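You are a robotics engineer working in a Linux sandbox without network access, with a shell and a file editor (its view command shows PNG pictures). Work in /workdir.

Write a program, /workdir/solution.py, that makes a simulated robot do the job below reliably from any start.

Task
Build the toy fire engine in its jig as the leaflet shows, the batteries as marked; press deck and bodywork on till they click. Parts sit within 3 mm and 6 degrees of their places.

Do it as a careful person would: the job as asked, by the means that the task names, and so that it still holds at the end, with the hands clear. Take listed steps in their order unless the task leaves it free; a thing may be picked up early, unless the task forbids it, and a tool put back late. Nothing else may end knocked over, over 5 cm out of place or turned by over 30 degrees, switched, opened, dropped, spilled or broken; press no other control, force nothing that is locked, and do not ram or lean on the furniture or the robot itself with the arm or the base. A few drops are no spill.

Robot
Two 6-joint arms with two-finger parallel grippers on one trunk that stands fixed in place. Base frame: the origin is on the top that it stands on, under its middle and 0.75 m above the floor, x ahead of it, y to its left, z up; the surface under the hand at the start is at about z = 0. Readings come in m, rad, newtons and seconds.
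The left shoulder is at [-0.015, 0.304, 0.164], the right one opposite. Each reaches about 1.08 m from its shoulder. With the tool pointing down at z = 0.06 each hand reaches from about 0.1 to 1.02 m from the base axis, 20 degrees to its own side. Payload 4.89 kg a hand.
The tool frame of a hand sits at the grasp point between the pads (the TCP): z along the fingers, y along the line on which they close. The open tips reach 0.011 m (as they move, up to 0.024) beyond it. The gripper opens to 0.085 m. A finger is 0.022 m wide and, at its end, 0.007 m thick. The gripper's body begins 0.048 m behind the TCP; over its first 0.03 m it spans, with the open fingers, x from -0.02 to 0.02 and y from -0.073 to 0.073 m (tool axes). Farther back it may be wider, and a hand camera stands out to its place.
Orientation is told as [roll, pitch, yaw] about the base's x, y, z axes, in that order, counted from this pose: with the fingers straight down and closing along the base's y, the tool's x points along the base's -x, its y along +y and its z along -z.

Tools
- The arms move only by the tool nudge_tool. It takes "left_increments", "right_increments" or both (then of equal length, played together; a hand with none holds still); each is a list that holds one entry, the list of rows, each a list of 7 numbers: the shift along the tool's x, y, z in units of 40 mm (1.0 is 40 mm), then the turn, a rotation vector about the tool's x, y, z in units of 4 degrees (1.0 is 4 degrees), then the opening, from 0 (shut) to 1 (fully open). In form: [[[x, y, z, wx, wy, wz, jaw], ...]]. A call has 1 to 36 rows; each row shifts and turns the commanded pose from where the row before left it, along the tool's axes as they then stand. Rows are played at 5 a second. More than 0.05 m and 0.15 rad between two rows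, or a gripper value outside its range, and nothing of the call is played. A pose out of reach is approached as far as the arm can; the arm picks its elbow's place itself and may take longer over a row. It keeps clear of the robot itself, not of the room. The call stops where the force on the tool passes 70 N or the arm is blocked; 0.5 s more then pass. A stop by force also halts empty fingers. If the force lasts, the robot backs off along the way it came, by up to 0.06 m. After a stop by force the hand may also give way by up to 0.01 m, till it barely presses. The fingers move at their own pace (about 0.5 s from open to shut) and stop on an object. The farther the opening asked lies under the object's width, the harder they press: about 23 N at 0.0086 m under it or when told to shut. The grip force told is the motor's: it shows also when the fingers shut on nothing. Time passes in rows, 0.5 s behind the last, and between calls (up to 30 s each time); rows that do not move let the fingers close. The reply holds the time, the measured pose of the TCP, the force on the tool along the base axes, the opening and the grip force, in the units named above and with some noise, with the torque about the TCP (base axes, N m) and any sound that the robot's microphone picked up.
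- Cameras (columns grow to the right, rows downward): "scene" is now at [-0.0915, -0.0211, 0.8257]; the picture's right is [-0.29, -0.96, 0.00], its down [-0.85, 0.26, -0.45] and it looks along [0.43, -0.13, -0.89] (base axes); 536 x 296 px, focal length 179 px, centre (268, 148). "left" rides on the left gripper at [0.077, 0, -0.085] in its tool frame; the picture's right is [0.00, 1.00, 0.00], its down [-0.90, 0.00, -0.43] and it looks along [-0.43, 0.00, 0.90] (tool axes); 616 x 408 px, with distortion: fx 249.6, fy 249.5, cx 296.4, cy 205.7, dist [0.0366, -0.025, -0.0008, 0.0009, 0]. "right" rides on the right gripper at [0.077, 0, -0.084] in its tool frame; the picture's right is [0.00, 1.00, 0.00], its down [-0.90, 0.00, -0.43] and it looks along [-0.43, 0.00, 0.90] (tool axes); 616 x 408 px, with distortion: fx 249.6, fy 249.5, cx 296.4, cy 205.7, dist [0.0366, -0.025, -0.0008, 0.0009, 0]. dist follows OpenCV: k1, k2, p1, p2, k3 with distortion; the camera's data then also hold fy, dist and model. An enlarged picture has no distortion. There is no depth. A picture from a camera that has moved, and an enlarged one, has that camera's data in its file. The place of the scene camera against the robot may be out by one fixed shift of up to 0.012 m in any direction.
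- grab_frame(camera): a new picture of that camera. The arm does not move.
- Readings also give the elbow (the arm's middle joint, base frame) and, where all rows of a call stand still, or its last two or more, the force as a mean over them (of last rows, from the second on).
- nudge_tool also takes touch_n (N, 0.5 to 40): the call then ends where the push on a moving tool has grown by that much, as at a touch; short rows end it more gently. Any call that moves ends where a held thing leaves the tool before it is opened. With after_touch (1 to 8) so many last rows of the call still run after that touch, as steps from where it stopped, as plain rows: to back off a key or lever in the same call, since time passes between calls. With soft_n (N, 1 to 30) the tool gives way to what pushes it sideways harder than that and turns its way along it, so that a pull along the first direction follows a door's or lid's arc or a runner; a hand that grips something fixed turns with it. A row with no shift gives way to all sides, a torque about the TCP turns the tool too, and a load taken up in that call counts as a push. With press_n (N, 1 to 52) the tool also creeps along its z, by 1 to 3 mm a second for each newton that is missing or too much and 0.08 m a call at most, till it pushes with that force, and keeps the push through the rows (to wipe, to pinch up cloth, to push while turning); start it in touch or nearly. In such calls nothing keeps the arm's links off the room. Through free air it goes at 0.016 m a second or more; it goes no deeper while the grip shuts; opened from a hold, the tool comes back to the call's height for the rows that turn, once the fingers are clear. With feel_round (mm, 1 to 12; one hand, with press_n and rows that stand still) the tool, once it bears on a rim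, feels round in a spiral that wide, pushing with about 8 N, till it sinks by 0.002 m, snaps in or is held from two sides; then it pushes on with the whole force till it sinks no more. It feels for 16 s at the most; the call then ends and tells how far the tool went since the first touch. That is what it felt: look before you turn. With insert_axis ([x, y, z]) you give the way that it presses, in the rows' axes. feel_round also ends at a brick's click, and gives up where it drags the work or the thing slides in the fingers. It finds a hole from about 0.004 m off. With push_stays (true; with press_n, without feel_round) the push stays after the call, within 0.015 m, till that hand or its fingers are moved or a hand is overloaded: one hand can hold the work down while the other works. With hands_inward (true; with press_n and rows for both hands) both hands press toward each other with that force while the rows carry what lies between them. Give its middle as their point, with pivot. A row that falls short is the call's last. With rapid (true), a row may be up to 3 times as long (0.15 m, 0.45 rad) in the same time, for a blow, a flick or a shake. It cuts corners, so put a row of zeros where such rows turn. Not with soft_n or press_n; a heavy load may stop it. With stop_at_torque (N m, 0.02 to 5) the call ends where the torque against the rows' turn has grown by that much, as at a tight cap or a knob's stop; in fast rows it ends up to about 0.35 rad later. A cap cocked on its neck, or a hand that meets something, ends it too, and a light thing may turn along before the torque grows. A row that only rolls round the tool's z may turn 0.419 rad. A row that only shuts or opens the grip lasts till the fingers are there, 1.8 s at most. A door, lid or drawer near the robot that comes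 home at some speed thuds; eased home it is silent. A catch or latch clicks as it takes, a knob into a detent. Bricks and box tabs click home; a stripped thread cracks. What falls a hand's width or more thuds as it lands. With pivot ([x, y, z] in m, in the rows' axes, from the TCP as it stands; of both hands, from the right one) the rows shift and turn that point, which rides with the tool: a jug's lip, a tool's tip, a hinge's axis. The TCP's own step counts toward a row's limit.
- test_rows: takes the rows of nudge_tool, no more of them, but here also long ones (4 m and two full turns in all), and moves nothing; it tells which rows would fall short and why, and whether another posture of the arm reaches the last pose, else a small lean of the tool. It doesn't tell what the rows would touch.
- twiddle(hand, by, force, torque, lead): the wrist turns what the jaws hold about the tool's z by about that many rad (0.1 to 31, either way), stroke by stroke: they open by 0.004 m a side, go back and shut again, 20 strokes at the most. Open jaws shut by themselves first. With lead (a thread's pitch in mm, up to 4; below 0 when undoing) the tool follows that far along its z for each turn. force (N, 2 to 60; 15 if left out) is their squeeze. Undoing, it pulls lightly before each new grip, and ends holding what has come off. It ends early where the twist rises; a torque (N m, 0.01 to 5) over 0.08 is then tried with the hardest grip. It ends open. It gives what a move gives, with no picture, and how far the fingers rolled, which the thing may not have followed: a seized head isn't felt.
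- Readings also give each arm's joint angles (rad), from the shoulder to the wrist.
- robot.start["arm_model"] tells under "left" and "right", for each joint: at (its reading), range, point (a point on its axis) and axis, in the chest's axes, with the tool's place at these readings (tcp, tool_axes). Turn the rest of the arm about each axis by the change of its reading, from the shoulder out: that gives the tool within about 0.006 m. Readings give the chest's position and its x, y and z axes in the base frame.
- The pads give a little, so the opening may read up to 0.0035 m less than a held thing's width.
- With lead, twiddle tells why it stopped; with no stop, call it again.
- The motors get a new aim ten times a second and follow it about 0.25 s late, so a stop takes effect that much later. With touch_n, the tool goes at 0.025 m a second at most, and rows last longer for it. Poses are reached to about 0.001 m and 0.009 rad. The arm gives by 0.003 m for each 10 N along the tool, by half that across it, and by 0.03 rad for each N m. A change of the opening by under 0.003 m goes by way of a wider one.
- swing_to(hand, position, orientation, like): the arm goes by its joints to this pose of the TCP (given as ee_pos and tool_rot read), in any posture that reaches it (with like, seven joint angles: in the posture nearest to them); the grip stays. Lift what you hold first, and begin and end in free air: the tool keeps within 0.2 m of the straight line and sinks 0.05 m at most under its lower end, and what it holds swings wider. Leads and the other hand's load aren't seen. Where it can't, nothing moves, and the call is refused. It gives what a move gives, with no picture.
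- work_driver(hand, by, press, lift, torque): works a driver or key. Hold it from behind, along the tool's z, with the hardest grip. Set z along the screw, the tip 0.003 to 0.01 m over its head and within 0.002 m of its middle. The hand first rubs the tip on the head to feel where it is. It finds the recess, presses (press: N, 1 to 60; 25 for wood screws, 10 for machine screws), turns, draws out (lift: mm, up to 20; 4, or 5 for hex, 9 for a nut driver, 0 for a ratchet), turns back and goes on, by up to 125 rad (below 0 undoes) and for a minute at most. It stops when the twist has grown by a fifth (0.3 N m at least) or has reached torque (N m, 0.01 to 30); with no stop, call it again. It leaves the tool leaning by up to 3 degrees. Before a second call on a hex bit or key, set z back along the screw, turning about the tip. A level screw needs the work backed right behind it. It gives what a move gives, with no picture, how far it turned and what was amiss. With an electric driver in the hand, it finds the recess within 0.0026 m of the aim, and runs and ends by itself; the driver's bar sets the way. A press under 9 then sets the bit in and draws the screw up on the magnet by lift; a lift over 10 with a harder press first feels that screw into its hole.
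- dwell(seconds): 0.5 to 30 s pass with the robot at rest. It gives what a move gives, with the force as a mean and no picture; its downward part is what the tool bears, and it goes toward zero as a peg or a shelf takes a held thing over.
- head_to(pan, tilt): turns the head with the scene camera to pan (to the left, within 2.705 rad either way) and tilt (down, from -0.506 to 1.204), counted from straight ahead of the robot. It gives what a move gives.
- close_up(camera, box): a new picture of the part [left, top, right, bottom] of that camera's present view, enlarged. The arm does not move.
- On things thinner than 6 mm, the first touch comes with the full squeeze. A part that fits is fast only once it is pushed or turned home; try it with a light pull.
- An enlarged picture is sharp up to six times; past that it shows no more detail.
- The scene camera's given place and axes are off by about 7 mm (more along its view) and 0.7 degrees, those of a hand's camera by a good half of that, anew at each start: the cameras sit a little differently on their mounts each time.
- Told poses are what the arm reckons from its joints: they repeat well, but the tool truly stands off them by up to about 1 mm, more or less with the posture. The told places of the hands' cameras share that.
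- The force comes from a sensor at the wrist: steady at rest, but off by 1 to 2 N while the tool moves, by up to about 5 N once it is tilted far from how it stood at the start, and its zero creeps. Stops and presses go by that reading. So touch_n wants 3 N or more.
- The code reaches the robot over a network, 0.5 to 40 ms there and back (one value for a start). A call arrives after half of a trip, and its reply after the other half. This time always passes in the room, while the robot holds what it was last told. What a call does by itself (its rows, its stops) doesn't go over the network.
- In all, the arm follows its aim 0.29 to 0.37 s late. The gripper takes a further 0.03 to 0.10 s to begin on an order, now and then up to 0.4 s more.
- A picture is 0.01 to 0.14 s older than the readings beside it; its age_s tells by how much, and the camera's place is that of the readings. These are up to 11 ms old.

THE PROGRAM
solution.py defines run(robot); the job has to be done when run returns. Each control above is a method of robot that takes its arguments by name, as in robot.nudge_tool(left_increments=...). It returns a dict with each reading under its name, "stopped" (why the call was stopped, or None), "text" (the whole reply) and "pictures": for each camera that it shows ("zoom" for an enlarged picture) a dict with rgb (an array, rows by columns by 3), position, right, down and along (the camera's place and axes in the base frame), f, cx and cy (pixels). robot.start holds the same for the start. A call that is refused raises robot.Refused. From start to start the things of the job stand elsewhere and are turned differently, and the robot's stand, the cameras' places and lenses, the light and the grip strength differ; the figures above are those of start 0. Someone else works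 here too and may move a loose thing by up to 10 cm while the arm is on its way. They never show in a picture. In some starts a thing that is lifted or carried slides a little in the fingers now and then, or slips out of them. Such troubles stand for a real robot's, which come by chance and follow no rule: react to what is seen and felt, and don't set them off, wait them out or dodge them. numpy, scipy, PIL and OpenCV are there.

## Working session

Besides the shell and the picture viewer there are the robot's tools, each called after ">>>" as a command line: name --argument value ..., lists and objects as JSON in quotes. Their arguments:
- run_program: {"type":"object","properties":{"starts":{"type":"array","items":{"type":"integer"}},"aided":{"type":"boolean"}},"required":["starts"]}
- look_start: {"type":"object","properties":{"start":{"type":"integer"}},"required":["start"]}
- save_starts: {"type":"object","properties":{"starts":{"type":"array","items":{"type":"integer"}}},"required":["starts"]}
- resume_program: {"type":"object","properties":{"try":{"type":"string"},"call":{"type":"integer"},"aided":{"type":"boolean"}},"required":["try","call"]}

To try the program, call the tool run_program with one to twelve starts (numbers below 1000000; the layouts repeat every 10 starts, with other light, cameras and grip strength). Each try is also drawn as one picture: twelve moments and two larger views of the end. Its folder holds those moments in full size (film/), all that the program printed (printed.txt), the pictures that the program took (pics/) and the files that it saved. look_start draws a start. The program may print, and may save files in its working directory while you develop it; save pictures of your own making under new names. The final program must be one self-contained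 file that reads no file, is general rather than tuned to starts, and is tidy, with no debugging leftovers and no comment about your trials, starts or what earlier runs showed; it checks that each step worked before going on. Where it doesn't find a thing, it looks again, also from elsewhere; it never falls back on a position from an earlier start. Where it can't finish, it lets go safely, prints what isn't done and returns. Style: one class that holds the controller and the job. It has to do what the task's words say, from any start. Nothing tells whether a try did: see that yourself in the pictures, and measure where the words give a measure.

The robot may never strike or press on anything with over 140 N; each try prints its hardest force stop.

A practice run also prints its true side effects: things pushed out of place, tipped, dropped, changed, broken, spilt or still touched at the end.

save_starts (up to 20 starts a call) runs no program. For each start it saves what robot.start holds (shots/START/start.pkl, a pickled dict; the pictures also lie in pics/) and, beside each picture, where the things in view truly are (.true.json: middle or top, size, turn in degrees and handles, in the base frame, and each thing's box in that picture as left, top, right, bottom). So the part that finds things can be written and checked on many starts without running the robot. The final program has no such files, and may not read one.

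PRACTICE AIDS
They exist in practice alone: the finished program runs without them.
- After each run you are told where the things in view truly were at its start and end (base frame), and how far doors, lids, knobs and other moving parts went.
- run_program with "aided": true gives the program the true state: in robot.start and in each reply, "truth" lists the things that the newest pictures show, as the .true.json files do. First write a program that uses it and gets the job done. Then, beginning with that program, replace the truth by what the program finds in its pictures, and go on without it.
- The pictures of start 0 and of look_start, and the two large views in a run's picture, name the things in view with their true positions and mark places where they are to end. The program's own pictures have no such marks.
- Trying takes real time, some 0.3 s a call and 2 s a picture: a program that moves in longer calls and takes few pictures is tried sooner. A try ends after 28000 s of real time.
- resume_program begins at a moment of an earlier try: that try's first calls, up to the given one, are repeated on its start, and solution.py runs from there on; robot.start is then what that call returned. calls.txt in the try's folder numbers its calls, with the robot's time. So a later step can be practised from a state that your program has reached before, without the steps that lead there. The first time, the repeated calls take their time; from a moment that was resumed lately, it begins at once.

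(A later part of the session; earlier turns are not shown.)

```bash
cd /workdir && cat src/g_do.py; echo ------; cat dev/harness.py; echo ------; cat dev/mk.py dev/env.py dev/w.py dev/s4.py dev/show.py dev/pk.py
```

```text
    # ------------------------------------------------------------ handling

    def look_at(self, hand, part):
        """Measures a loose part and its near neighbours closely; tells whether it is where it was thought to be."""
        body = SHAPES[part.kind]
        view = self.close_up(hand, moved(part.pose, body.corners), 25 * MM)
        place, quality = recognise(view, part.kind, part.pose, self.things(part), all_ways=not part.sure)
        if quality < .3:
            return False
        part.pose, part.sure = place, True
        for near in self.loose:
            if near is not part and share_in_sight(view, SHAPES[near.kind], near.pose) > .6:
                place, quality = recognise(view, near.kind, near.pose, self.things(near), 4 * MM, False)
                near.pose = place if quality > .45 else near.pose
        return True

    def find_again(self, part):
        """Looks for a part round where it was, and then all over the bench."""
        self.loose = [rest for rest in self.loose if rest is not part]
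        found = self.identify(self.overlook(*part.pose[:2, 3], .36), part.kind, 1)
        if found:
            self.loose.append(loose_part(part.kind, found[0][1]))
        else:
            self.survey()

    def holds(self, plan):
        return abs(self.width(plan.hand) - plan.width) < 4.5 and self.now[plan.hand + '_grasp_force'] > 5

    def let_go(self, plan, height):
        self.set_jaw(plan.hand, plan.width + RELEASE)
        self.move(plan.hand, raised(self.aim[plan.hand], height), still=1)

    def pick(self, plan):
        """Takes hold of the plan's part; False where that failed or has to be planned anew."""
        hand, part, expected = plan.hand, plan.part, take_of(plan)
        calibrated = self.calibrate(hand)
        self.jaw[hand] = plan.opening
        if not (calibrated and self.travel(hand, raised(expected, plan.rise))):
            part.barred.append((hand, expected))
            return False
        if not self.look_at(hand, part):
            self.find_again(part)
            return False
        take = take_of(plan)
        if norm(turn_of(inv(expected) @ take)) > .3 or not self.pick_room(plan):
            return False
        top = moved(part.pose, SHAPES[part.kind].corners)[:, 2].max()
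        tips = moved(take, gripper(round(plan.opening)).corners)[:, 2].min()
        above = line(self.aim[hand], raised(take, plan.rise - .01)) + [raised(take, top + .01 - tips)]
        if self.reaches(hand, above + [take]):
            self.play(hand, above)
            if not self.move(hand, take, touch_n=4, still=1):
                self.set_jaw(hand, plan.width - 10)
                if self.holds(plan):
                    off = inv(take) @ self.tool(hand)
                    plan.hold = plan.hold @ pose(off[:3, 3] * (1, 0, 1), turn_of(off) * (0, 1, 0))
                    return True
                self.set_jaw(hand, plan.opening)
            self.move(hand, raised(self.aim[hand], plan.rise))
        part.barred.append((hand, take))
        return False

    def carry(self, plan):
        """Takes the held part to above its goal; tells whether it is still in the hand there."""
        path = self.carry_path(plan, self.aim[plan.hand], plan.goal, plan.entry)
        if not (path and self.reaches(plan.hand, path)):
            plan.part.barred.append((plan.hand, take_of(plan)))
            self.let_go(plan, plan.rise)
            return False
        self.play(plan.hand, path, still=2)
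        if self.holds(plan):
            return True
        plan.part.pose = flat(*self.tool(plan.hand)[:2, 3])
        self.find_again(plan.part)
        return False

    def engine_in(self, view, others):
        """The jig's pose as this view shows it."""
        jig, quality = fit([view], joined(self.assembly(flat())), self.jig, (1.5 * MM, 1.5 * MM, .3 * MM, 0, 0, .005),
                           others)
        return jig if quality > .25 else self.jig

    def line_up(self, plan):
        """Measures the held part and the engine in one picture; gives the tool's pose at which the part sits."""
        hand, body, step = plan.hand, SHAPES[plan.part.kind], self.step
        held, pads = self.tool(hand) @ inv(plan.hold), plan.hold @ flat(z=(fingertip(plan.width) - PAD) * MM)
        view = self.close_up(hand, np.concatenate([moved(place, body.corners) for place in (held, plan.goal)]), 25 * MM)
        fit([view], body, held, (2 * MM, .3 * MM, 0, 0, .01, 0), self.assembly(), pads)
        fit([view], body, search(view, body, held, (6 * MM, 0, 6 * MM, 0, .1, 0), self.assembly(), pads),
            (3 * MM, .5 * MM, 3 * MM, .01, .1, .01), self.assembly(), pads)
        return self.seat_of(step, self.engine_in(view, [(body, held)])) @ plan.hold

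    def set_in(self, plan):
        """Lowers the held part into its place and lets it go."""
        hand, step = plan.hand, self.step
        put = self.line_up(plan)
        self.move(hand, raised(put, step.entry + 2.5 * MM), still=1)
        self.note('entry', put)
        self.move(hand, raised(put, -3 * MM), touch_n=5, step=.002)
        self.note('down', put)
        if self.tool(hand)[2, 3] - put[2, 3] > (3 if step.click else 1.5) * MM:
            self.play(hand, [self.aim[hand]] * 3, press_n=10, feel_round=3, insert_axis=[*map(float, -put[2, :3])])
            self.note('felt', put)
        self.let_go(plan, step.entry + .035)
        return True

    def note(self, what, put):
        pass

    def press(self, hand):
        """Presses the step's part home with the shut fingertips; tells whether it clicked."""
        seat, before = self.seat_of(self.step), self.clicks
        top = SHAPES[self.step.kind].solids[0].corners[:, 2].max() / MM
        spots = [(grip.cost + norm(seat @ grip.hold - self.aim[hand]), seat @ grip.hold)
                 for grip in grips(0, top, yaws=(0, 90), lean=30)]
        for _, spot in sorted(spots, key=lambda entry: entry[0]):
            if arm_allows(hand, [spot]) and self.travel(hand, raised(spot, .04), 0):
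                self.set_jaw(hand, 0)
                self.move(hand, raised(spot, 8 * MM))
                for force in (10, 20, 30, 40):
                    self.move(hand, raised(spot, -.02), touch_n=force, step=.002)
                    self.note('press', spot)
                    if self.clicks > before:
                        break
                self.move(hand, raised(spot, .04), still=1)
                break
        return self.clicks > before

    def check(self, hand):
        """Measures from two sides how the step's part sits, and tells whether that is right."""
        step, body = self.step, SHAPES[self.step.kind]
        seat, views = self.seat_of(step), []
        points = moved(seat, body.corners)
        self.built[step.name] = Record(kind=step.kind, pose=inv(self.jig) @ seat)
        here = raised(self.aim[hand], .02)
        self.jaw[hand] = JAW
        for shift in ((0, .06), (0, -.06), (-.07, 0), (0, 0), (.05, 0)):
            goal = shifted(here, flat(yaw=yaw_of(here))[:3, :2] @ shift * (-1, -1, 1))
            if len(views) < 2 and arm_allows(hand, [goal]) and self.travel(hand, goal):
                views.append(self.close_up(hand, points, 25 * MM))
        del self.built[step.name]
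        for view in views:
            view.camera = self.jig @ inv(self.engine_in(view, [(body, seat)])) @ view.camera
        place, quality = fit(views, body, seat, (3 * MM, 3 * MM, 3 * MM, .05, .05, .05), self.assembly())
        error = inv(seat) @ place
        print(step.name, 'error', np.round(error[:3, 3] / MM, 1), np.round(np.degrees(turn_of(error)), 1), round(quality, 2))
        self.built[step.name] = Record(kind=step.kind, pose=self.seat_of(step, flat()))
        return True

    def read_marks(self, hand):
        """Reads which end of each battery bay bears the plus."""
        chassis = self.jig @ self.built['chassis'].pose
        bays = moved(chassis, block(BAY_X - 28, BAY_X + 28, -26, 26, 0, 16) * MM)
        toward = np.arctan2(*(bays.mean(0) - base_of(hand))[1::-1])
        for slant, yaw in itertools.product((0, .25, -.25, .5), yaw_of(self.tool(hand)) + np.array([0, PI / 2, -PI / 2])):
            goal = viewpoint(bays.mean(0), .2, yaw, slant, toward)
            if not (arm_allows(hand, [goal]) and self.travel(hand, goal)):
                continue
            view = self.close_up(hand, bays)
            place, _ = fit([view], SHAPES['chassis'], chassis, (2 * MM, 2 * MM, MM, 0, 0, .01), self.assembly()[:1])

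            def brightness(x, y, across):
                spots = [(x, y + side * across, FLOOR) for side in (1, -1)]
                pixels = project(view, moved(place, np.array(spots) * MM))
                return np.mean([cv2.getRectSubPix(view.tone[..., 0].copy(), (3, 3), tuple(at)) for at in pixels])

            lead = {name: (brightness(BAY_X + MARK_X, y, 3) - brightness(BAY_X - MARK_X, y, 3))
                    for name, y in (('left battery', BAY_Y), ('right battery', -BAY_Y))}
            print('marks', lead)
            if min(map(abs, lead.values())) > .2:
                self.plus_forward = {name: value > 0 for name, value in lead.items()}
                return True
        return False

    # ------------------------------------------------------------ the job

    def relay(self, part, step):
        """Moves a part to a spot from which it can be put on; tells whether there was a way to try."""
        plan = self.relay_plan(part, step)
        if plan and self.pick(plan) and self.carry(plan):
            self.move(plan.hand, raised(plan.goal @ plan.hold, -6 * MM), touch_n=4, step=.002)
            self.let_go(plan, plan.rise)
            part.pose, part.barred = plan.goal, []
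        return plan is not None

    def prepare(self):
        """Lays out anew, while the jig is empty, the parts that could not go straight to their places."""
        for step in {step.kind: step for step in STEPS[::-1]}.values():
            for _ in range(4):
                later = self.at_turn(step)
                awkward = [part for part in self.loose if part.kind == step.kind and not later.direct_plan(part)]
                if not any(self.relay(part, step) for part in awkward):
                    break

    def put_on(self, step):
        self.step = step
        if step.kind == 'battery' and not self.plus_forward and not self.read_marks(self.active):
            return False
        for _ in range(6):
            parts = [part for part in self.loose if part.kind == step.kind]
            plans = [plan for plan in map(self.direct_plan, parts) if plan]
            if plans:
                plan = min(plans, key=lambda plan: plan.cost)
                if self.pick(plan) and self.carry(plan):
                    self.loose = [part for part in self.loose if part is not plan.part]
                    before = self.clicks
                    if self.set_in(plan):
                        if step.click and self.clicks == before:
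                            self.press(plan.hand)
                        if self.check(plan.hand):
                            return True
            elif not any(self.relay(part, step) for part in parts):
                self.survey()
        return False

    def build(self):
        if self.find_jig():
            self.survey()
            self.prepare()
            all(self.put_on(step) for step in STEPS)
        missing = [step.name for step in STEPS if step.name not in self.built]
        print('Not put on: ' + ', '.join(missing) if missing else 'The fire engine is built.')


def run(robot):
    FireEngineBuilder(robot).build()
------
# practice harness: logs calls, draws fits, keeps states for resume_program
import sys,pickle,time,os,traceback,glob as _glob
LOG=open('log.txt','w')
def log(*a): print(*a,file=LOG,flush=True)
def say(*a): log(*a); print(*a)
def r1(v,n=1): return np.round(np.asarray(v,float),n).tolist()
def ptxt(m): return f"({m[0,3]/MM:.1f},{m[1,3]/MM:.1f},{m[2,3]/MM:.1f} y{np.degrees(yaw_of(m)):.1f})"
NAME={id(v):k for k,v in SHAPES.items()}
CUR=Record(n=0,b=None,depth=0,truth=None,ref=None,drop=False,close=[]); RNG=np.random.default_rng()
def overlay(view,body,place,others,col):
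    if not hasattr(view,'no'): return
    if getattr(view,'im',None) is None: view.im=(255*(view.rgb/255.)**.7).astype(np.uint8)
    e=visible_edges(view,body,place,others,4)
    for a in np.round(project(view,moved(place,e.points))).astype(int): view.im[a[1],a[0]]=col
    cv2.imwrite(f'fit_{view.no:03d}.png',view.im[...,::-1])
_fit,_recognise=fit,recognise
def fit(views,body,place,spread,others=(),pivot=np.eye(4),**k):
    new,q=_fit(views,body,place,spread,others,pivot,**k)
    if not CUR.depth:
        ref=CUR.ref if CUR.ref is not None and id(body) in NAME else place
        d=inv(ref@pivot)@new@pivot
        log('   fit',*[getattr(v,'no','-') for v in views],NAME.get(id(body),'engine'),'d',r1(d[:3,3]/MM),r1(np.degrees(turn_of(d))),'q %.2f'%q)
        for v in views: overlay(v,body,new,others,(255,0,255) if id(body) in NAME else (0,255,255))
    return new,q
TN={'chassis':'chassis','wheel axle':'axle','drive gearbox':'gearbox','penlight battery':'battery','bench seat':'seat','hose reel':'reel','deck':'deck','cab':'cab','light bar':'lightbar','tank body':'tank','turntable':'turntable','ladder':'ladder'}
def truth(label,kind,place,axes=None):
    S=SHAPES[kind]; c=moved(place,(S.low+S.high)/2); T=[t for t in CUR.truth or [] if TN.get(t['name'])==kind]
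    if T:
        t=min(T,key=lambda t:norm(t['centre']-c)); R=(place if axes is None else axes)[:3,:3]
        log('   TRUE',label,kind,r1((t['centre']-c)@R/MM),'yaw',r1((t['yaw']-np.degrees(yaw_of(place))+90)%180-90),'tilt',t['tilt'])
def recognise(view,kind,place,others=(),*a,**k):
    CUR.depth+=1; new,q=_recognise(view,kind,place,others,*a,**k); CUR.depth-=1
    if CUR.b.verbose: log('   rec',getattr(view,'no','-'),kind,ptxt(place),'->',ptxt(new),'q %.2f'%q); overlay(view,SHAPES[kind],new,others,(255,0,255))
    return new,q
DROPPED=set()
class Dev(FireEngineBuilder):
    verbose=True; last_stop=None
    def __init__(s,robot): super().__init__(robot); CUR.b=s; s.t0=time.time()
    def call(s,name,**k):
        CUR.n+=1; r=super().call(name,**k); CUR.truth=r.get('truth') or CUR.truth; s.last_stop=r.get('stopped') or s.last_stop
        hand='left' if 'left_increments' in k else 'right' if 'right_increments' in k else k.get('camera') or k.get('hand') or s.active or 'right'
        extra=' | '.join(l for l in r['text'].split('\n') if l and not l.startswith(('t:','left_','right_','chest','head pan','left joints','right joints','The pictures','pictures','stops so far')))
        if name=='test_rows':
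            if 'in reach' not in extra: log(CUR.n,name,extra[:300])
        elif name in('close_up','grab_frame'):
            log(CUR.n,name,hand); pickle.dump(dict(pic=list(r['pictures'].values())[0],mount=s.mount.get(hand),tool=s.tool(hand) if hand in SIDE else None,width=s.width(hand) if hand in SIDE else 0,hand=hand,truth=r.get('truth'),jig=s.jig,built=s.built,loose=s.loose,step=s.step.name,now={a:b for a,b in s.now.items() if a!='pictures'}),open(f'pic_{CUR.n:03d}.pkl','wb'))
        else:
            rows=k.get(hand+'_increments',[[]])[0]; opt={a:(r1(b,2) if a=='insert_axis' else b) for a,b in k.items() if 'increments' not in a}
            log(CUR.n,'t%.1f'%r['t'],name[:5],hand[0],len(rows),opt or '',ptxt(s.tool(hand)),'F',r1(r[hand+'_force']),'w%.1f'%s.width(hand),'g%.0f'%r[hand+'_grasp_force'],extra[:260].replace('the force on the tool changed by as much as was asked; the commanded pose now lies on the row\'s line, as far along as the tool got','TOUCH'))
        return r
    def close_up(s,*a,**k): v=super().close_up(*a,**k); v.no=CUR.n; return v
    def frame(s,*a,**k): v=super().frame(*a,**k); v.no=CUR.n; return v
    def identify(s,views,kind,*a,**k):
        s.verbose=False; f=super().identify(views,kind,*a,**k); s.verbose=True
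        log('  identify',kind,[(round(q,2),ptxt(p)) for q,p in f]); return f
    def calibrate(s,hand):
        new=hand not in s.mount; ok=super().calibrate(hand)
        if new: log('  calibrate',hand,ok,*((r1(s.mount[hand][:3,3]/MM),r1(np.degrees(turn_of(s.mount[hand])),2),ptxt(s.jig)) if ok else ()))
        return ok
    def note(s,what,put):
        d=s.tool(s.active)[:3,3]-put[:3,3]; log('  NOTE',s.step.name,what,r1(d/MM),'F',r1(s.now[s.active+'_force']))
    def pick(s,plan):
        log(f"  PICK {plan.part.kind} {plan.hand} cost {plan.cost:.1f} lean {np.degrees(np.arccos(min(1,-take_of(plan)[2,2]))):.0f} room {plan.room/MM:.1f} at {ptxt(plan.part.pose)} goal {ptxt(plan.goal)}")
        ok=super().pick(plan)
        if not ok: say('pick failed',plan.part.kind,CUR.n)
        return ok
    def carry(s,plan):
        key=(s.step.name,len(s.built)); CUR.drop=RNG.random()<DROP and key not in DROPPED; mine=CUR.drop
        if mine: DROPPED.add(key)
        ok=super().carry(plan); CUR.drop=False
        if not ok and not mine: say('carry failed',plan.part.kind,CUR.n,str(s.last_stop)[:40])
        return ok
    def line_up(s,plan):
        CUR.ref=held=s.tool(plan.hand)@inv(plan.hold); old=plan.hold; r=super().line_up(plan); CUR.ref=None
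        if plan.hold is not old: d=old@inv(plan.hold); say('slid',s.step.name,CUR.n,r1(d[:3,3]/MM),r1(np.degrees(turn_of(d))))
        truth('held',plan.part.kind,held,flat(yaw=yaw_of(plan.hold@np.eye(4))+yaw_of(held))); return r
    def look_at(s,hand,part):
        r=super().look_at(hand,part); truth('loose',part.kind,part.pose); return r
    def check(s,hand):
        r=super().check(hand); truth('seated',s.step.kind,s.seat_of(s.step) if r is None else r)
        if r is None: say('check failed',s.step.name,CUR.n)
        return r
    def search_for(s,kind,views,hints=()):
        n=CUR.n; pickle.dump((kind,views,hints,s.things(),s.zone()),open(f'search_{n:03d}.pkl','wb')); t0=time.time()
        CUR.depth+=1; ok=super().search_for(kind,views,hints); CUR.depth-=1
        p=s.loose[-1].pose if ok else None; T=[t for t in CUR.truth or [] if TN.get(t['name'])==kind]
        if ok:
            c=middle_of(SHAPES[kind],p); t=min(T,key=lambda t:norm(t['centre']-c)) if T else None
            say('found',kind,n,ptxt(p),'up',r1(p[2,:3],2),*(('err',r1((t['centre']-c)/MM,0),'yaw',t['yaw'],'tilt',t['tilt']) if t else ()))
            for v in CUR.close: overlay(v,SHAPES[kind],p,s.things(s.loose[-1]),(255,0,255))
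        else: say('NOT found',kind,n,[(t['centre'],t['tilt']) for t in T])
        return ok
    def look_round(s,*a): CUR.close=super().look_round(*a); return CUR.close
    def survey(s,*a): say('survey',CUR.n) if s.loose or len(s.built)>1 else 0; super().survey(*a)
    def play(s,hand,path,still=0,**k):
        if CUR.drop:
            CUR.drop=False; n=int(RNG.integers(2,len(path)+1)); tilt=pose(turn=RNG.normal(size=3)*(.04,.08,.04)*(n<len(path)-3))
            head=path[:n-1]+[path[n-1]@tilt]; head=line(s.aim[hand],head[0],.05,.14)+[q for a,c in zip(head,head[1:]) for q in line(a,c,.05,.14)]
            tail=[q@tilt for q in (path[n:n+2]+[path[min(n+1,len(path)-1)]]*3)[:3]]; rows=s.rows(hand,head+tail)
            for r in rows[-4:]: r[6]=min(1,(s.width(hand)+8)/JAW)
            for i in range(0,len(rows),36): s.call('nudge_tool',**{hand+'_increments':[rows[i:i+36]]})
            s.aim[hand]=s.tool(hand); say(f'DROP {s.step.name} {n}/{len(path)} call {CUR.n}'); return 'dropped'
        return super().play(hand,path,still,**k)
    def keep(s):
        d={k:v for k,v in vars(s).items() if k not in('robot','now')}
        pickle.dump(d,open(f'state_{CUR.n:03d}.pkl','wb'))
    def put_on(s,step):
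        if step.name in s.built: return True
        log(f'== {step.name} (call {CUR.n}, t {s.now["t"]:.0f}, wall {time.time()-s.t0:.0f})'); s.keep()
        if STOP_AT==step.name: return False
        return super().put_on(step)
    def prepare(s):
        log(f'== prepare (call {CUR.n}, t {s.now["t"]:.0f}, wall {time.time()-s.t0:.0f})'); s.keep(); super().prepare()
def run(robot):
    b=Dev(robot)
    try:
        if RESUME:
            vars(b).update(pickle.load(open(RESUME,'rb'))); b.t0=time.time(); CUR.n=int(RESUME[-7:-4]); b.step=[s for s in STEPS if s.name==b.step.name][0]
            exec(AFTER,globals(),dict(b=b))
        else: b.build()
    except Exception: say(traceback.format_exc())
    say('calls',CUR.n,'t',b.now['t'],'wall %.0f'%(time.time()-b.t0))
------
"""mk.py final | dev [resume=FILE] [stop=STEP] [after=CODE]"""
import sys,glob
src=''.join(open(f).read() for f in sorted(glob.glob('/workdir/src/*.py')))
if sys.argv[1]=='dev':
    o=dict(a.split('=',1) for a in sys.argv[2:]); r=o.get('resume')
    after=o.get('after','all(b.put_on(s) for s in STEPS)')
    if after.endswith('.py'): after=open(after).read()
    src+=f"\n\nRESUME={('/workdir/'+r) if r else None!r}\nSTOP_AT={o.get('stop')!r}\nDROP={o.get('drop',0)}\nAFTER={after!r}\n"+open('/workdir/dev/harness.py').read()
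compile(src,'solution.py','exec'); open('/workdir/solution.py','w').write(src); print(len(src.splitlines()),'lines')
import sys,pickle,glob,time; sys.path.insert(0,'/workdir/dev')
from sheet import sheet
_src=''.join(open(_f).read() for _f in sorted(glob.glob('/workdir/src/*.py'))); open('/workdir/dev/_all.py','w').write(_src); exec(compile(_src,'/workdir/dev/_all.py','exec'))
NAMES={'chassis':'chassis','wheel axle':'axle','drive gearbox':'gearbox','penlight battery':'battery','bench seat':'seat','hose reel':'reel','deck':'deck','cab':'cab','light bar':'lightbar','tank body':'tank','turntable':'turntable','ladder':'ladder'}
def true_pose(t):
    k=NAMES[t['name']]; m=flat(t['centre'][0],t['centre'][1],{'battery':.005}.get(k,0),np.radians(t['yaw']))
    return k,(m@flat(-.003) if k=='deck' else m)
def draw(p,S,W,gamma=.7,scale=1,others=(),im=None,col=(255,0,255)):
    if im is None: im=(255*(p.rgb/255.)**gamma).astype(np.uint8); im=cv2.resize(im,None,fx=scale,fy=scale,interpolation=cv2.INTER_CUBIC)
    e=visible_edges(p,S,W,others,3/scale)
    for a in np.round((project(p,moved(W,e.points))+.5)*scale-.5).astype(int): im[a[1],a[0]]=col
    return im
exec(open('/workdir/dev/env.py').read())
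def world(L):
    fx,bare,tr,jig=pickle.load(open(f'/workdir/dev/world{L}.pkl','rb'))
    b=FireEngineBuilder(Record(start={})); b.jig=flat(*jig[:2,3],0,yaw_of(jig)); b.bare=bare
    b.fixed=shape((GREY,[s.corners/MM for s in fx.solids if abs(s.corners[:,2].max()-.045)>1e-4]))
    for (k,_,_),W in tr.items():
        if not any(p.kind==k and norm(p.pose[:2,3]-W[:2,3])<.01 for p in b.loose): b.loose.append(Record(kind=k,pose=W,barred=[],sure=True))
    b.active='right' if jig[1,3]<0 else 'left'; b.mount={b.active:flat()}; b.plus_forward={'left battery':True,'right battery':False}
    b.bare=cv2.morphologyEx((b.bare|footprint(b.things())).astype(np.uint8),cv2.MORPH_CLOSE,np.ones((9,9)))>0
    return b
def tag(pl):
    lean=np.degrees(np.arccos(-take_of(pl)[2,2]))
    return f"{pl.hand[0].upper()}{pl.cost:.1f}"+(f"/{lean:.0f}d" if lean>1 else '')+(f"/g{pl.room/MM:.0f}" if pl.room<.005 else '')
def simulate(b):
    out=[]; ok=True
    def relay(p,st):
        pl=b.relay_plan(p,st)
        if pl: out.append(f"[{p.kind[:3]}>{tag(pl)}]"); p.pose=pl.goal; b.active=pl.hand; b.mount[pl.hand]=flat()
        else: out.append(f"[{p.kind[:3]}>none]")
        return pl
    for p in b.loose:
        st=[s for s in STEPS if s.kind==p.kind][0]
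        if not b.at_turn(st).direct_plan(p): relay(p,st)
    for st in STEPS:
        b.step=st; P=[p for p in b.loose if p.kind==st.kind]
        opts=[pl for p in P for pl in [b.direct_plan(p)] if pl]
        if not opts:
            for p in P:
                if relay(p,st): opts=[pl for pl in [b.direct_plan(p)] if pl]; break
        if opts:
            pl=min(opts,key=lambda o:o.cost); p=pl.part; b.active=pl.hand; b.mount[pl.hand]=flat(); out.append(st.kind[:3]+':'+tag(pl))
        else: p=P[0]; out.append(f"{st.kind[:3]}:NONE{np.round(p.pose[:2,3],2)}"); ok=False
        b.loose=[q for q in b.loose if q is not p]; b.built[st.name]=Record(kind=st.kind,pose=b.seat_of(st,flat()))
    return ok,' '.join(out)
exec(open('/workdir/dev/w.py').read())
for L in map(int,sys.argv[1:] or range(10)):
    t0=time.time(); r=simulate(world(L)); print(L,'%.0fs'%(time.time()-t0),*r,flush=True)
"""show.py RUN cols n n n ... (fit overlay if there is one; rN raw)"""
import sys,os,pickle,cv2,numpy as np; sys.path.insert(0,'/workdir/dev')
from sheet import sheet
r='/workdir/runs/'+sys.argv[1]; ims=[]
for a in sys.argv[3:]:
    n=int(a.lstrip('r')); f=f'{r}/fit_{n:03d}.png'
    im=cv2.imread(f)[...,::-1].copy() if os.path.exists(f) and a[0]!='r' else (255*(pickle.load(open(f'{r}/pic_{n:03d}.pkl','rb'))['pic']['rgb']/255.)**.7).astype(np.uint8)
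    cv2.putText(im,a,(4,18),0,.6,(255,255,0),2); ims.append(im)
sheet(ims,int(sys.argv[2]),name='/workdir/dev/v.png')
exec(open('/workdir/dev/env.py').read())
def load(run,n):
    d=Record(**pickle.load(open(f'/workdir/runs/{run}/pic_{n:03d}.pkl','rb')))
    d.view=as_view(d.pic,np.eye(4) if d.mount is None else d.mount,[(gripper(round(d.width)),d.tool)])
    d.engine=[] if d.jig is None else [(SHAPES[p.kind],d.jig@p.pose) for p in d.built.values()]
    return d
def crop(im,x0,y0,x1,y1,s=2): return cv2.resize(im[y0:y1,x0:x1],None,fx=s,fy=s,interpolation=cv2.INTER_CUBIC)
def fitpic(run,n): return cv2.imread(f'/workdir/runs/{run}/fit_{n:03d}.png')[...,::-1].copy()
```

```bash
cd /workdir && ls runs && sed -n 1,140p runs/011_start2/log.txt | cut -c1-220
```

```text
002_start1
003_start3
004_start3
005_start3
006_start3
008_start100
008_start101
008_start102
008_start103
008_start104
008_start105
008_start106
008_start107
008_start108
008_start109
009_start2
009_start4
010_start2
011_start0
011_start1
011_start2
011_start4
012_start2
012_start3
state_000.pkl
1 t5.7 nudge l 21  (213.2,811.3,360.7 y68.6) F [-0.2, -0.1, -0.7] w85.3 g0 
3 t9.8 nudge r 17  (362.2,-299.6,359.2 y0.3) F [0.0, -1.4, 1.1] w85.3 g0 
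4 grab_frame right
  identify jig [(0.59, '(271.6,-581.0,0.1 y-90.2)')]
5 t13.8 nudge l 11  (-249.1,703.3,360.8 y137.5) F [0.1, 0.5, -1.3] w85.3 g0 
7 t16.6 nudge r 11  (303.4,-580.8,170.0 y-0.1) F [-0.3, -1.1, 1.1] w85.3 g0 
8 close_up right
   fit 8 engine d [-0.9, -0.7, -0.8] [-0.1, -0.2, 0.0] q 0.62
   fit 8 engine d [0.9, 0.7, -0.8] [0.1, 0.2, 0.0] q 0.56
10 t18.4 nudge r 5  (273.3,-557.6,191.3 y-0.6) F [0.6, -0.1, 0.9] w85.3 g0 
11 close_up right
   fit 11 engine d [0.6, 0.1, -0.7] [-0.4, 0.0, -0.0] q 0.58
   fit 11 engine d [-0.7, -0.1, -0.6] [0.5, -0.1, -0.0] q 0.54
13 t22.5 nudge r 16  (275.1,-548.8,170.6 y83.1) F [1.6, 1.3, 0.8] w85.3 g0 
14 close_up right
   fit 14 engine d [0.5, -0.4, -0.6] [0.0, -0.1, -0.0] q 0.62
   fit 14 engine d [-0.5, 0.4, -0.6] [0.0, 0.1, -0.0] q 0.58
16 t28.3 nudge r 25  (275.4,-613.0,170.0 y-83.1) F [-1.9, -1.9, 0.4] w85.3 g0 
17 close_up right
   fit 17 engine d [0.7, -0.9, -0.3] [-0.2, 0.1, 0.0] q 0.62
   fit 17 engine d [-0.7, 0.9, -0.3] [0.2, -0.0, 0.1] q 0.57
  calibrate right True [0.1, 0.6, -0.5] [-0.15, 0.09, 0.1] (274.1,-579.8,0.0 y-90.3)
19 t32.3 nudge r 16  (365.0,-963.9,347.6 y-1.2) F [1.1, 0.0, 1.2] w85.3 g0 
20 grab_frame right
22 t34.4 nudge r 6  (412.3,-819.8,360.7 y-0.0) F [0.1, -1.4, 0.8] w85.3 g0 
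23 grab_frame right
25 t36.9 nudge r 8  (411.8,-579.5,360.6 y-0.0) F [0.2, -1.3, 0.6] w85.3 g0 
26 grab_frame right
28 t39.5 nudge r 8  (412.3,-339.6,360.8 y-0.0) F [0.0, -2.0, 1.0] w85.3 g0 
29 grab_frame right
31 t42.0 nudge r 8  (411.4,-99.9,360.7 y-0.0) F [-0.1, -1.7, 0.9] w85.3 g0 
32 grab_frame right
  identify tank [(0.58, '(272.2,-821.7,0.0 y-122.6)')]
  identify deck [(0.51, '(104.5,-959.1,0.1 y85.1)')]
  identify chassis [(0.39, '(111.2,-177.1,0.0 y41.9)')]
  identify ladder [(0.56, '(412.0,-832.4,-0.0 y-97.2)')]
  identify cab [(0.71, '(350.4,-982.6,0.0 y-103.8)')]
  identify gearbox [(0.59, '(418.1,-566.4,0.0 y104.7)')]
  identify axle [(0.58, '(151.2,-597.2,-0.2 y-7.4)'), (0.6, '(370.8,-437.5,-0.1 y37.5)'), (0.64, '(486.3,-216.9,-0.2 y15.7)')]
  identify battery [(0.53, '(459.3,-462.3,5.0 y-8.9)'), (0.5, '(466.0,-416.3,5.0 y-11.0)')]
  identify turntable [(0.49, '(354.0,-683.5,0.0 y13.4)')]
  identify reel [(0.58, '(485.7,-838.2,0.0 y-0.0)'), (0.55, '(454.0,-315.2,0.0 y0.0)')]
  identify lightbar [(0.54, '(488.4,-621.3,-0.0 y112.8)')]
  identify seat [(0.59, '(482.5,-734.0,-0.0 y83.3)')]
== prepare (call 32, t 42, wall 54)
== chassis (call 32, t 42, wall 59)
  PICK chassis right cost 0.8 lean 10 room 6.0 at (111.2,-177.1,0.0 y41.9) goal (274.1,-579.8,22.0 y-90.3)
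34 t61.3 nudge r 12  (118.3,-170.5,92.0 y41.8) F [0.3, 0.3, 0.3] w72.0 g0 
35 close_up right
   rec 35 chassis (111.2,-177.1,0.0 y41.9) -> (111.8,-178.1,-0.1 y42.0) q 0.46
   TRUE loose chassis [0.2, -0.1, 0.2] yaw -0.0 tilt 0
37 t62.9 nudge r 2  (119.5,-170.9,56.6 y42.2) F [0.4, -0.4, 0.3] w72.0 g0 
38 t65.0 nudge r 3 {'touch_n': 4} (119.5,-171.0,23.3 y42.1) F [0.3, -0.4, 0.5] w72.0 g0 
39 t66.0 nudge r 1  (119.5,-171.0,23.5 y42.2) F [-0.1, -0.3, 1.5] w56.0 g20 
41 t72.3 nudge r 28  (273.8,-589.8,60.6 y-90.2) F [-0.8, -0.9, -0.3] w56.0 g19 
42 close_up right
   fit 42 chassis d [0.6, 0.0, -0.0] [-0.0, -0.0, 0.0] q 0.48
   fit 42 chassis d [0.5, -0.2, 0.4] [-0.0, 0.2, 0.2] q 0.49
   fit 42 engine d [-0.0, 0.1, -0.0] [0.0, -0.0, -0.0] q 0.69
   TRUE held(tool axes) chassis [0.4, 0.2, -0.0] yaw 0.2 tilt 0
43 t73.7 nudge r 2  (273.8,-589.5,55.0 y-90.2) F [-0.9, -1.1, -0.6] w56.0 g20 
  NOTE chassis entry [-0.4, 0.6, 9.4] F [-0.9, -1.1, -0.6]
44 t75.8 nudge r 7 {'touch_n': 5} (273.8,-589.9,45.4 y-90.2) F [-1.0, -1.1, 1.2] w56.0 g19 stopped in row 7 (right hand): TOUCH
  NOTE chassis down [-0.4, 0.2, -0.2] F [-1.0, -1.1, 1.2]
45 t77.2 nudge r 1  (274.3,-589.4,45.5 y-90.2) F [-1.0, -0.9, -0.2] w61.5 g0 
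46 t78.4 nudge r 3  (273.8,-589.5,88.1 y-90.2) F [-0.9, -1.2, 0.1] w61.5 g0 
48 t79.8 nudge r 4  (214.1,-588.6,107.7 y-90.2) F [-0.7, -0.8, 0.0] w85.3 g0 
49 close_up right
51 t81.5 nudge r 5  (334.1,-590.3,108.0 y-90.2) F [-0.9, -0.7, -0.2] w85.3 g0 
52 close_up right
   fit 49 engine d [-0.0, 0.1, -0.0] [0.0, 0.0, -0.0] q 0.63
   fit 52 engine d [-0.4, 0.4, 0.1] [-0.0, -0.0, 0.0] q 0.64
   fit 49 52 chassis d [-0.4, -0.4, 0.2] [0.1, 0.0, -0.1] q 0.47
   TRUE seated chassis [0.2, -0.1, 0.1] yaw 0.3 tilt 0
== rear axle (call 52, t 82, wall 88)
  PICK axle right cost 0.2 lean 0 room 6.0 at (486.3,-216.9,-0.2 y15.7) goal (274.6,-465.8,12.2 y-90.3)
54 t86.4 nudge r 18  (477.7,-182.5,94.3 y15.4) F [-0.2, -0.9, 0.0] w30.0 g0 
55 close_up right
   rec 55 axle (486.3,-216.9,-0.2 y15.7) -> (485.3,-217.1,0.3 y15.4) q 0.57
   TRUE loose axle [0.7, -0.0, -0.0] yaw 0.6 tilt 0
57 t87.6 nudge r 2  (477.0,-182.5,77.0 y15.4) F [-0.2, -0.6, 0.1] w29.5 g0 
58 t89.2 nudge r 2 {'touch_n': 4} (476.4,-182.7,58.7 y15.4) F [-0.1, -0.4, 0.3] w29.5 g0 
59 t90.2 nudge r 1  (476.4,-182.7,58.7 y15.4) F [0.0, -0.5, 0.4] w14.0 g19 
61 t95.4 nudge r 23  (310.5,-466.4,89.4 y-90.4) F [0.0, -0.4, 0.0] w14.0 g19 
62 close_up right
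   fit 62 axle d [0.2, -0.5, 0.0] [0.0, 0.1, 0.0] q 0.63
   fit 62 axle d [-1.6, -0.2, 0.3] [0.5, 6.6, 0.1] q 0.68
   fit 62 engine d [-0.4, -0.9, 0.1] [0.0, 0.0, -0.2] q 0.40
   TRUE held(tool axes) axle [-0.3, 0.4, -0.3] yaw 0.4 tilt 0
63 t96.8 nudge r 2  (310.3,-466.5,84.0 y-90.4) F [-0.1, -0.2, -0.4] w14.0 g19 
  NOTE rear axle entry [0.2, -0.3, 13.4] F [-0.1, -0.2, -0.4]
64 t99.3 nudge r 9 {'touch_n': 5} (309.9,-466.3,70.6 y-90.4) F [0.0, -0.1, 0.7] w14.0 g20 stopped in row 9 (right hand): TOUCH
  NOTE rear axle down [-0.2, -0.1, -0.0] F [0.0, -0.1, 0.7]
65 t100.3 nudge r 1  (309.9,-466.4,70.6 y-90.4) F [-0.2, -0.4, 0.1] w18.7 g0 
66 t101.5 nudge r 3  (310.0,-466.2,116.5 y-90.4) F [-0.4, -0.1, -0.2] w18.7 g0 
68 t103.0 nudge r 4  (370.4,-466.1,135.9 y-90.5) F [-0.3, -0.6, -0.1] w85.3 g0 
69 close_up right
71 t104.7 nudge r 5  (309.9,-536.3,136.2 y-90.5) F [-0.1, -0.5, 0.0] w85.3 g0 
72 close_up right
   fit 69 engine d [-0.6, -1.1, -0.1] [-0.0, -0.0, 0.1] q 0.40
   fit 72 engine d [-0.5, -0.7, -0.3] [0.0, -0.0, 0.1] q 0.37
   fit 69 72 axle d [-0.8, 0.2, 0.2] [-0.3, 1.5, -0.3] q 0.66
   TRUE seated axle [-0.8, -0.6, 0.1] yaw 0.3 tilt 1
== middle axle (call 72, t 105, wall 110)
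  PICK axle right cost 0.4 lean 1 room 6.0 at (370.8,-437.5,-0.1 y37.5) goal (274.3,-537.8,12.2 y-90.3)
74 t109.8 nudge r 19  (348.5,-408.8,94.4 y37.3) F [0.1, -0.7, -0.2] w30.5 g0 
75 close_up right
   rec 75 axle (370.8,-437.5,-0.1 y37.5) -> (371.7,-436.8,-0.2 y37.0) q 0.60
   rec 75 battery (459.3,-462.3,5.0 y-8.9) -> (460.8,-461.4,4.9 y-8.8) q 0.60
   TRUE loose axle [0.1, -0.4, 0.5] yaw 0.0 tilt 0
77 t111.0 nudge r 2  (349.9,-408.4,76.9 y36.8) F [-0.2, -0.8, 0.4] w30.5 g0 
78 t112.6 nudge r 2 {'touch_n': 4} (349.8,-408.1,58.2 y36.8) F [-0.3, -0.3, 0.1] w30.5 g0 
79 t113.6 nudge r 1  (349.8,-408.1,58.2 y36.8) F [0.2, -0.4, 0.2] w14.0 g17 
81 t119.5 nudge r 26  (311.0,-537.9,89.3 y-90.0) F [-0.2, -0.6, -0.4] w14.0 g17 
82 close_up right
   fit 82 axle d [0.4, -0.6, 0.0] [0.0, 0.1, 0.0] q 0.65
   fit 82 axle d [1.9, -0.4, 0.1] [0.3, -4.5, -0.1] q 0.67
   fit 82 engine d [-0.6, -0.6, -0.2] [0.0, -0.0, 0.3] q 0.43
   TRUE held(tool axes) axle [0.2, 0.1, -0.3] yaw 0.0 tilt 0
83 t120.9 nudge r 2  (310.3,-537.3,84.0 y-90.0) F [-0.4, -0.5, 0.0] w14.0 g17 
  NOTE middle axle entry [0.9, -0.5, 13.7] F [-0.4, -0.5, 0.0]
84 t123.4 nudge r 9 {'touch_n': 5} (310.2,-537.6,70.6 y-90.0) F [0.1, -0.3, 0.2] w14.0 g17 stopped in row 9 (right hand): TOUCH
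  NOTE middle axle down [0.8, -0.8, 0.3] F [0.1, -0.3, 0.2]
85 t124.4 nudge r 1  (310.2,-537.6,70.6 y-90.0) F [0.0, -0.3, -0.3] w18.7 g0 
86 t125.6 nudge r 3  (309.7,-537.0,116.7 y-90.0) F [-0.2, -0.3, 0.0] w19.2 g0 
88 t127.1 nudge r 4  (370.0,-536.3,136.1 y-90.0) F [-0.5, -0.3, 0.0] w85.3 g0 
89 close_up right
91 t128.7 nudge r 5  (309.9,-607.6,136.1 y-90.0) F [0.3, -0.7, -0.5] w85.3 g0 
92 close_up right
   fit 89 engine d [-0.7, -0.5, -0.3] [0.0, -0.0, 0.4] q 0.46
   fit 92 engine d [-0.7, -0.6, -0.8] [0.0, -0.0, 0.2] q 0.46
   fit 89 92 axle d [-0.5, 0.6, 0.6] [-0.2, 2.1, -0.1] q 0.62
   TRUE seated axle [0.2, 0.7, 0.1] yaw 0.3 tilt 7
== front axle (call 92, t 129, wall 131)
  PICK axle right cost 1.1 lean 15 room 6.0 at (151.2,-597.2,-0.2 y-7.4) goal (273.6,-679.8,12.2 y-90.3)
94 t133.0 nudge r 15  (156.1,-634.3,96.5 y-7.2) F [-0.4, -0.9, 0.7] w29.5 g0 
95 close_up right
   rec 95 axle (151.2,-597.2,-0.2 y-7.4) -> (152.5,-597.0,-0.0 y-7.8) q 0.62
   TRUE loose axle [0.6, -0.9, 0.3] yaw -0.2 tilt 0
97 t134.2 nudge r 2  (157.4,-634.2,79.0 y-7.7) F [-0.3, -1.2, 1.0] w29.5 g0 
```

```bash
cd /workdir && grep -n -i "snap\|heard" runs/011_start*/log.txt | cut -c1-260; echo; sed -n '/== chassis/,$p' runs/011_start4/log.txt | cut -c1-300 | head -40; ls runs/011_start4 | head -80
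```

```text
runs/011_start2/log.txt:272:187 t242.3 nudge r 14 {'touch_n': 5} (274.5,-585.1,53.3 y90.0) F [-0.1, -1.1, 0.3] w56.0 g19 heard: snap | stopped in row 14 (right hand): TOUCH
runs/011_start2/log.txt:401:276 t348.6 nudge r 7 {'touch_n': 5} (274.5,-573.2,92.0 y-90.3) F [0.4, -1.0, 0.5] w56.0 g20 heard: snap | stopped in row 7 (right hand): TOUCH
runs/011_start2/log.txt:442:305 t387.8 nudge r 23 {'touch_n': 5} (274.8,-678.9,98.0 y-90.3) F [-0.4, 0.0, 0.7] w56.0 g19 heard: snap | stopped in row 23 (right hand): TOUCH
runs/011_start2/log.txt:483:334 t426.0 nudge r 7 {'touch_n': 5} (274.9,-525.1,121.8 y-90.1) F [-0.6, -1.8, 0.6] w38.0 g19 heard: snap | stopped in row 7 (right hand): TOUCH
runs/011_start2/log.txt:512:354 t449.2 nudge r 6 {'touch_n': 5} (275.2,-691.0,130.3 y-0.3) F [-0.2, -0.7, 1.2] w14.0 g21 heard: snap | stopped in row 6 (right hand): TOUCH
runs/011_start2/log.txt:541:374 t471.8 nudge r 7 {'touch_n': 5} (274.4,-550.3,135.8 y-90.1) F [0.2, -1.0, 0.7] w26.0 g20 heard: snap | stopped in row 7 (right hand): TOUCH

== chassis (call 32, t 40, wall 68)
  PICK chassis right cost 0.9 lean 0 room 6.0 at (179.0,111.9,-0.0 y78.7) goal (275.5,-280.3,22.0 y-90.0)
34 t62.9 nudge r 18  (180.0,119.6,89.7 y78.6) F [-0.7, 0.3, 0.3] w71.9 g0 
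35 close_up right
   rec 35 chassis (179.0,111.9,-0.0 y78.7) -> (179.7,112.4,-0.4 y78.5) q 0.40
   TRUE loose chassis [-0.5, 0.6, 0.5] yaw -0.5 tilt 0
37 t64.5 nudge r 2  (180.9,119.6,55.1 y78.6) F [-0.2, 0.0, 0.1] w71.9 g0 
38 t66.7 nudge r 3 {'touch_n': 4} (181.1,120.1,21.4 y78.6) F [-0.4, 0.1, 0.6] w71.9 g0 
39 t67.7 nudge r 1  (181.1,120.3,21.9 y78.6) F [0.3, 0.2, 1.1] w56.1 g40 
41 t72.3 nudge r 31  (255.5,-204.6,93.1 y-30.2) F [0.2, -0.2, -0.3] w45.9 g0 stopped in row 20 (right hand): the held thing left the tool; the commanded pose is now the measured one
43 t74.9 nudge r 10  (287.9,-204.3,250.5 y0.4) F [-0.5, 1.3, 0.2] w85.3 g0 
44 grab_frame right
  identify chassis []
46 t79.6 nudge r 16  (415.1,-759.7,359.0 y0.2) F [-0.5, 1.7, 0.6] w85.3 g0 
47 grab_frame right
49 t82.1 nudge r 8  (411.6,-519.7,360.1 y0.2) F [-0.1, 0.9, 0.3] w85.3 g0 
50 grab_frame right
52 t84.7 nudge r 8  (412.0,-279.6,358.8 y0.0) F [-0.1, 0.8, 0.0] w85.3 g0 
53 grab_frame right
55 t87.2 nudge r 8  (412.5,-39.9,358.8 y0.0) F [-0.3, 0.8, 0.5] w85.3 g0 
56 grab_frame right
58 t89.3 nudge r 6  (363.5,104.6,347.3 y1.0) F [0.4, 0.5, 0.3] w85.3 g0 
59 grab_frame right
  identify tank [(0.58, '(86.8,-623.2,-0.0 y110.0)')]
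  identify deck [(0.52, '(353.7,-629.0,0.0 y-84.1)')]
  identify chassis []
  identify ladder [(0.41, '(486.8,-384.2,0.0 y-90.3)')]
  identify cab [(0.62, '(414.4,-356.3,0.0 y37.2)')]
  identify gearbox []
  identify axle [(0.55, '(259.3,176.0,-0.3 y168.3)'), (0.55, '(453.8,226.4,-0.2 y124.6)'), (0.53, '(375.2,-92.7,-0.4 y-3.2)')]
  identify battery [(0.52, '(460.1,-106.1,5.0 y-5.2)'), (0.48, '(454.9,-153.0,5.0 y-7.5)')]
  identify turntable [(0.53, '(446.4,-712.5,-0.0 y-118.0)')]
  identify reel [(0.51, '(209.9,-263.9,-0.0 y0.0)'), (0.47, '(459.5,17.3,-0.0 y-0.0)')]
  identify lightbar [(0.55, '(384.4,-273.5,0.0 y81.4)')]
  identify seat [(0.48, '(468.8,-615.2,0.0 y168.6)')]
carry failed chassis 59
61 t107.8 nudge r 22  (413.6,-760.3,360.5 y0.0) F [0.2, 1.5, 0.2] w85.3 g0 
62 grab_frame right
64 t110.3 nudge r 8  (413.3,-520.6,359.9 y0.0) F [0.1, 1.1, 0.5] w85.3 g0 
65 grab_frame right
calls.txt
film
film.png
fit_008.png
fit_011.png
fit_014.png
fit_017.png
fit_035.png
log.txt
pic_004.pkl
pic_008.pkl
pic_011.pkl
pic_014.pkl
pic_017.pkl
pic_020.pkl
pic_023.pkl
pic_026.pkl
pic_029.pkl
pic_032.pkl
pic_035.pkl
pic_044.pkl
pic_047.pkl
pic_050.pkl
pic_053.pkl
pic_056.pkl
pic_059.pkl
pic_062.pkl
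pic_065.pkl
pic_068.pkl
pic_071.pkl
pic_074.pkl
pic_077.pkl
pic_080.pkl
pic_083.pkl
pic_086.pkl
pic_089.pkl
pic_092.pkl
pic_095.pkl
pic_098.pkl
pic_101.pkl
pic_104.pkl
pic_107.pkl
pic_110.pkl
pic_113.pkl
pic_116.pkl
pic_119.pkl
pic_122.pkl
pic_125.pkl
pic_128.pkl
pic_131.pkl
pic_134.pkl
pics
printed.txt
solution.py
state_032.pkl
```

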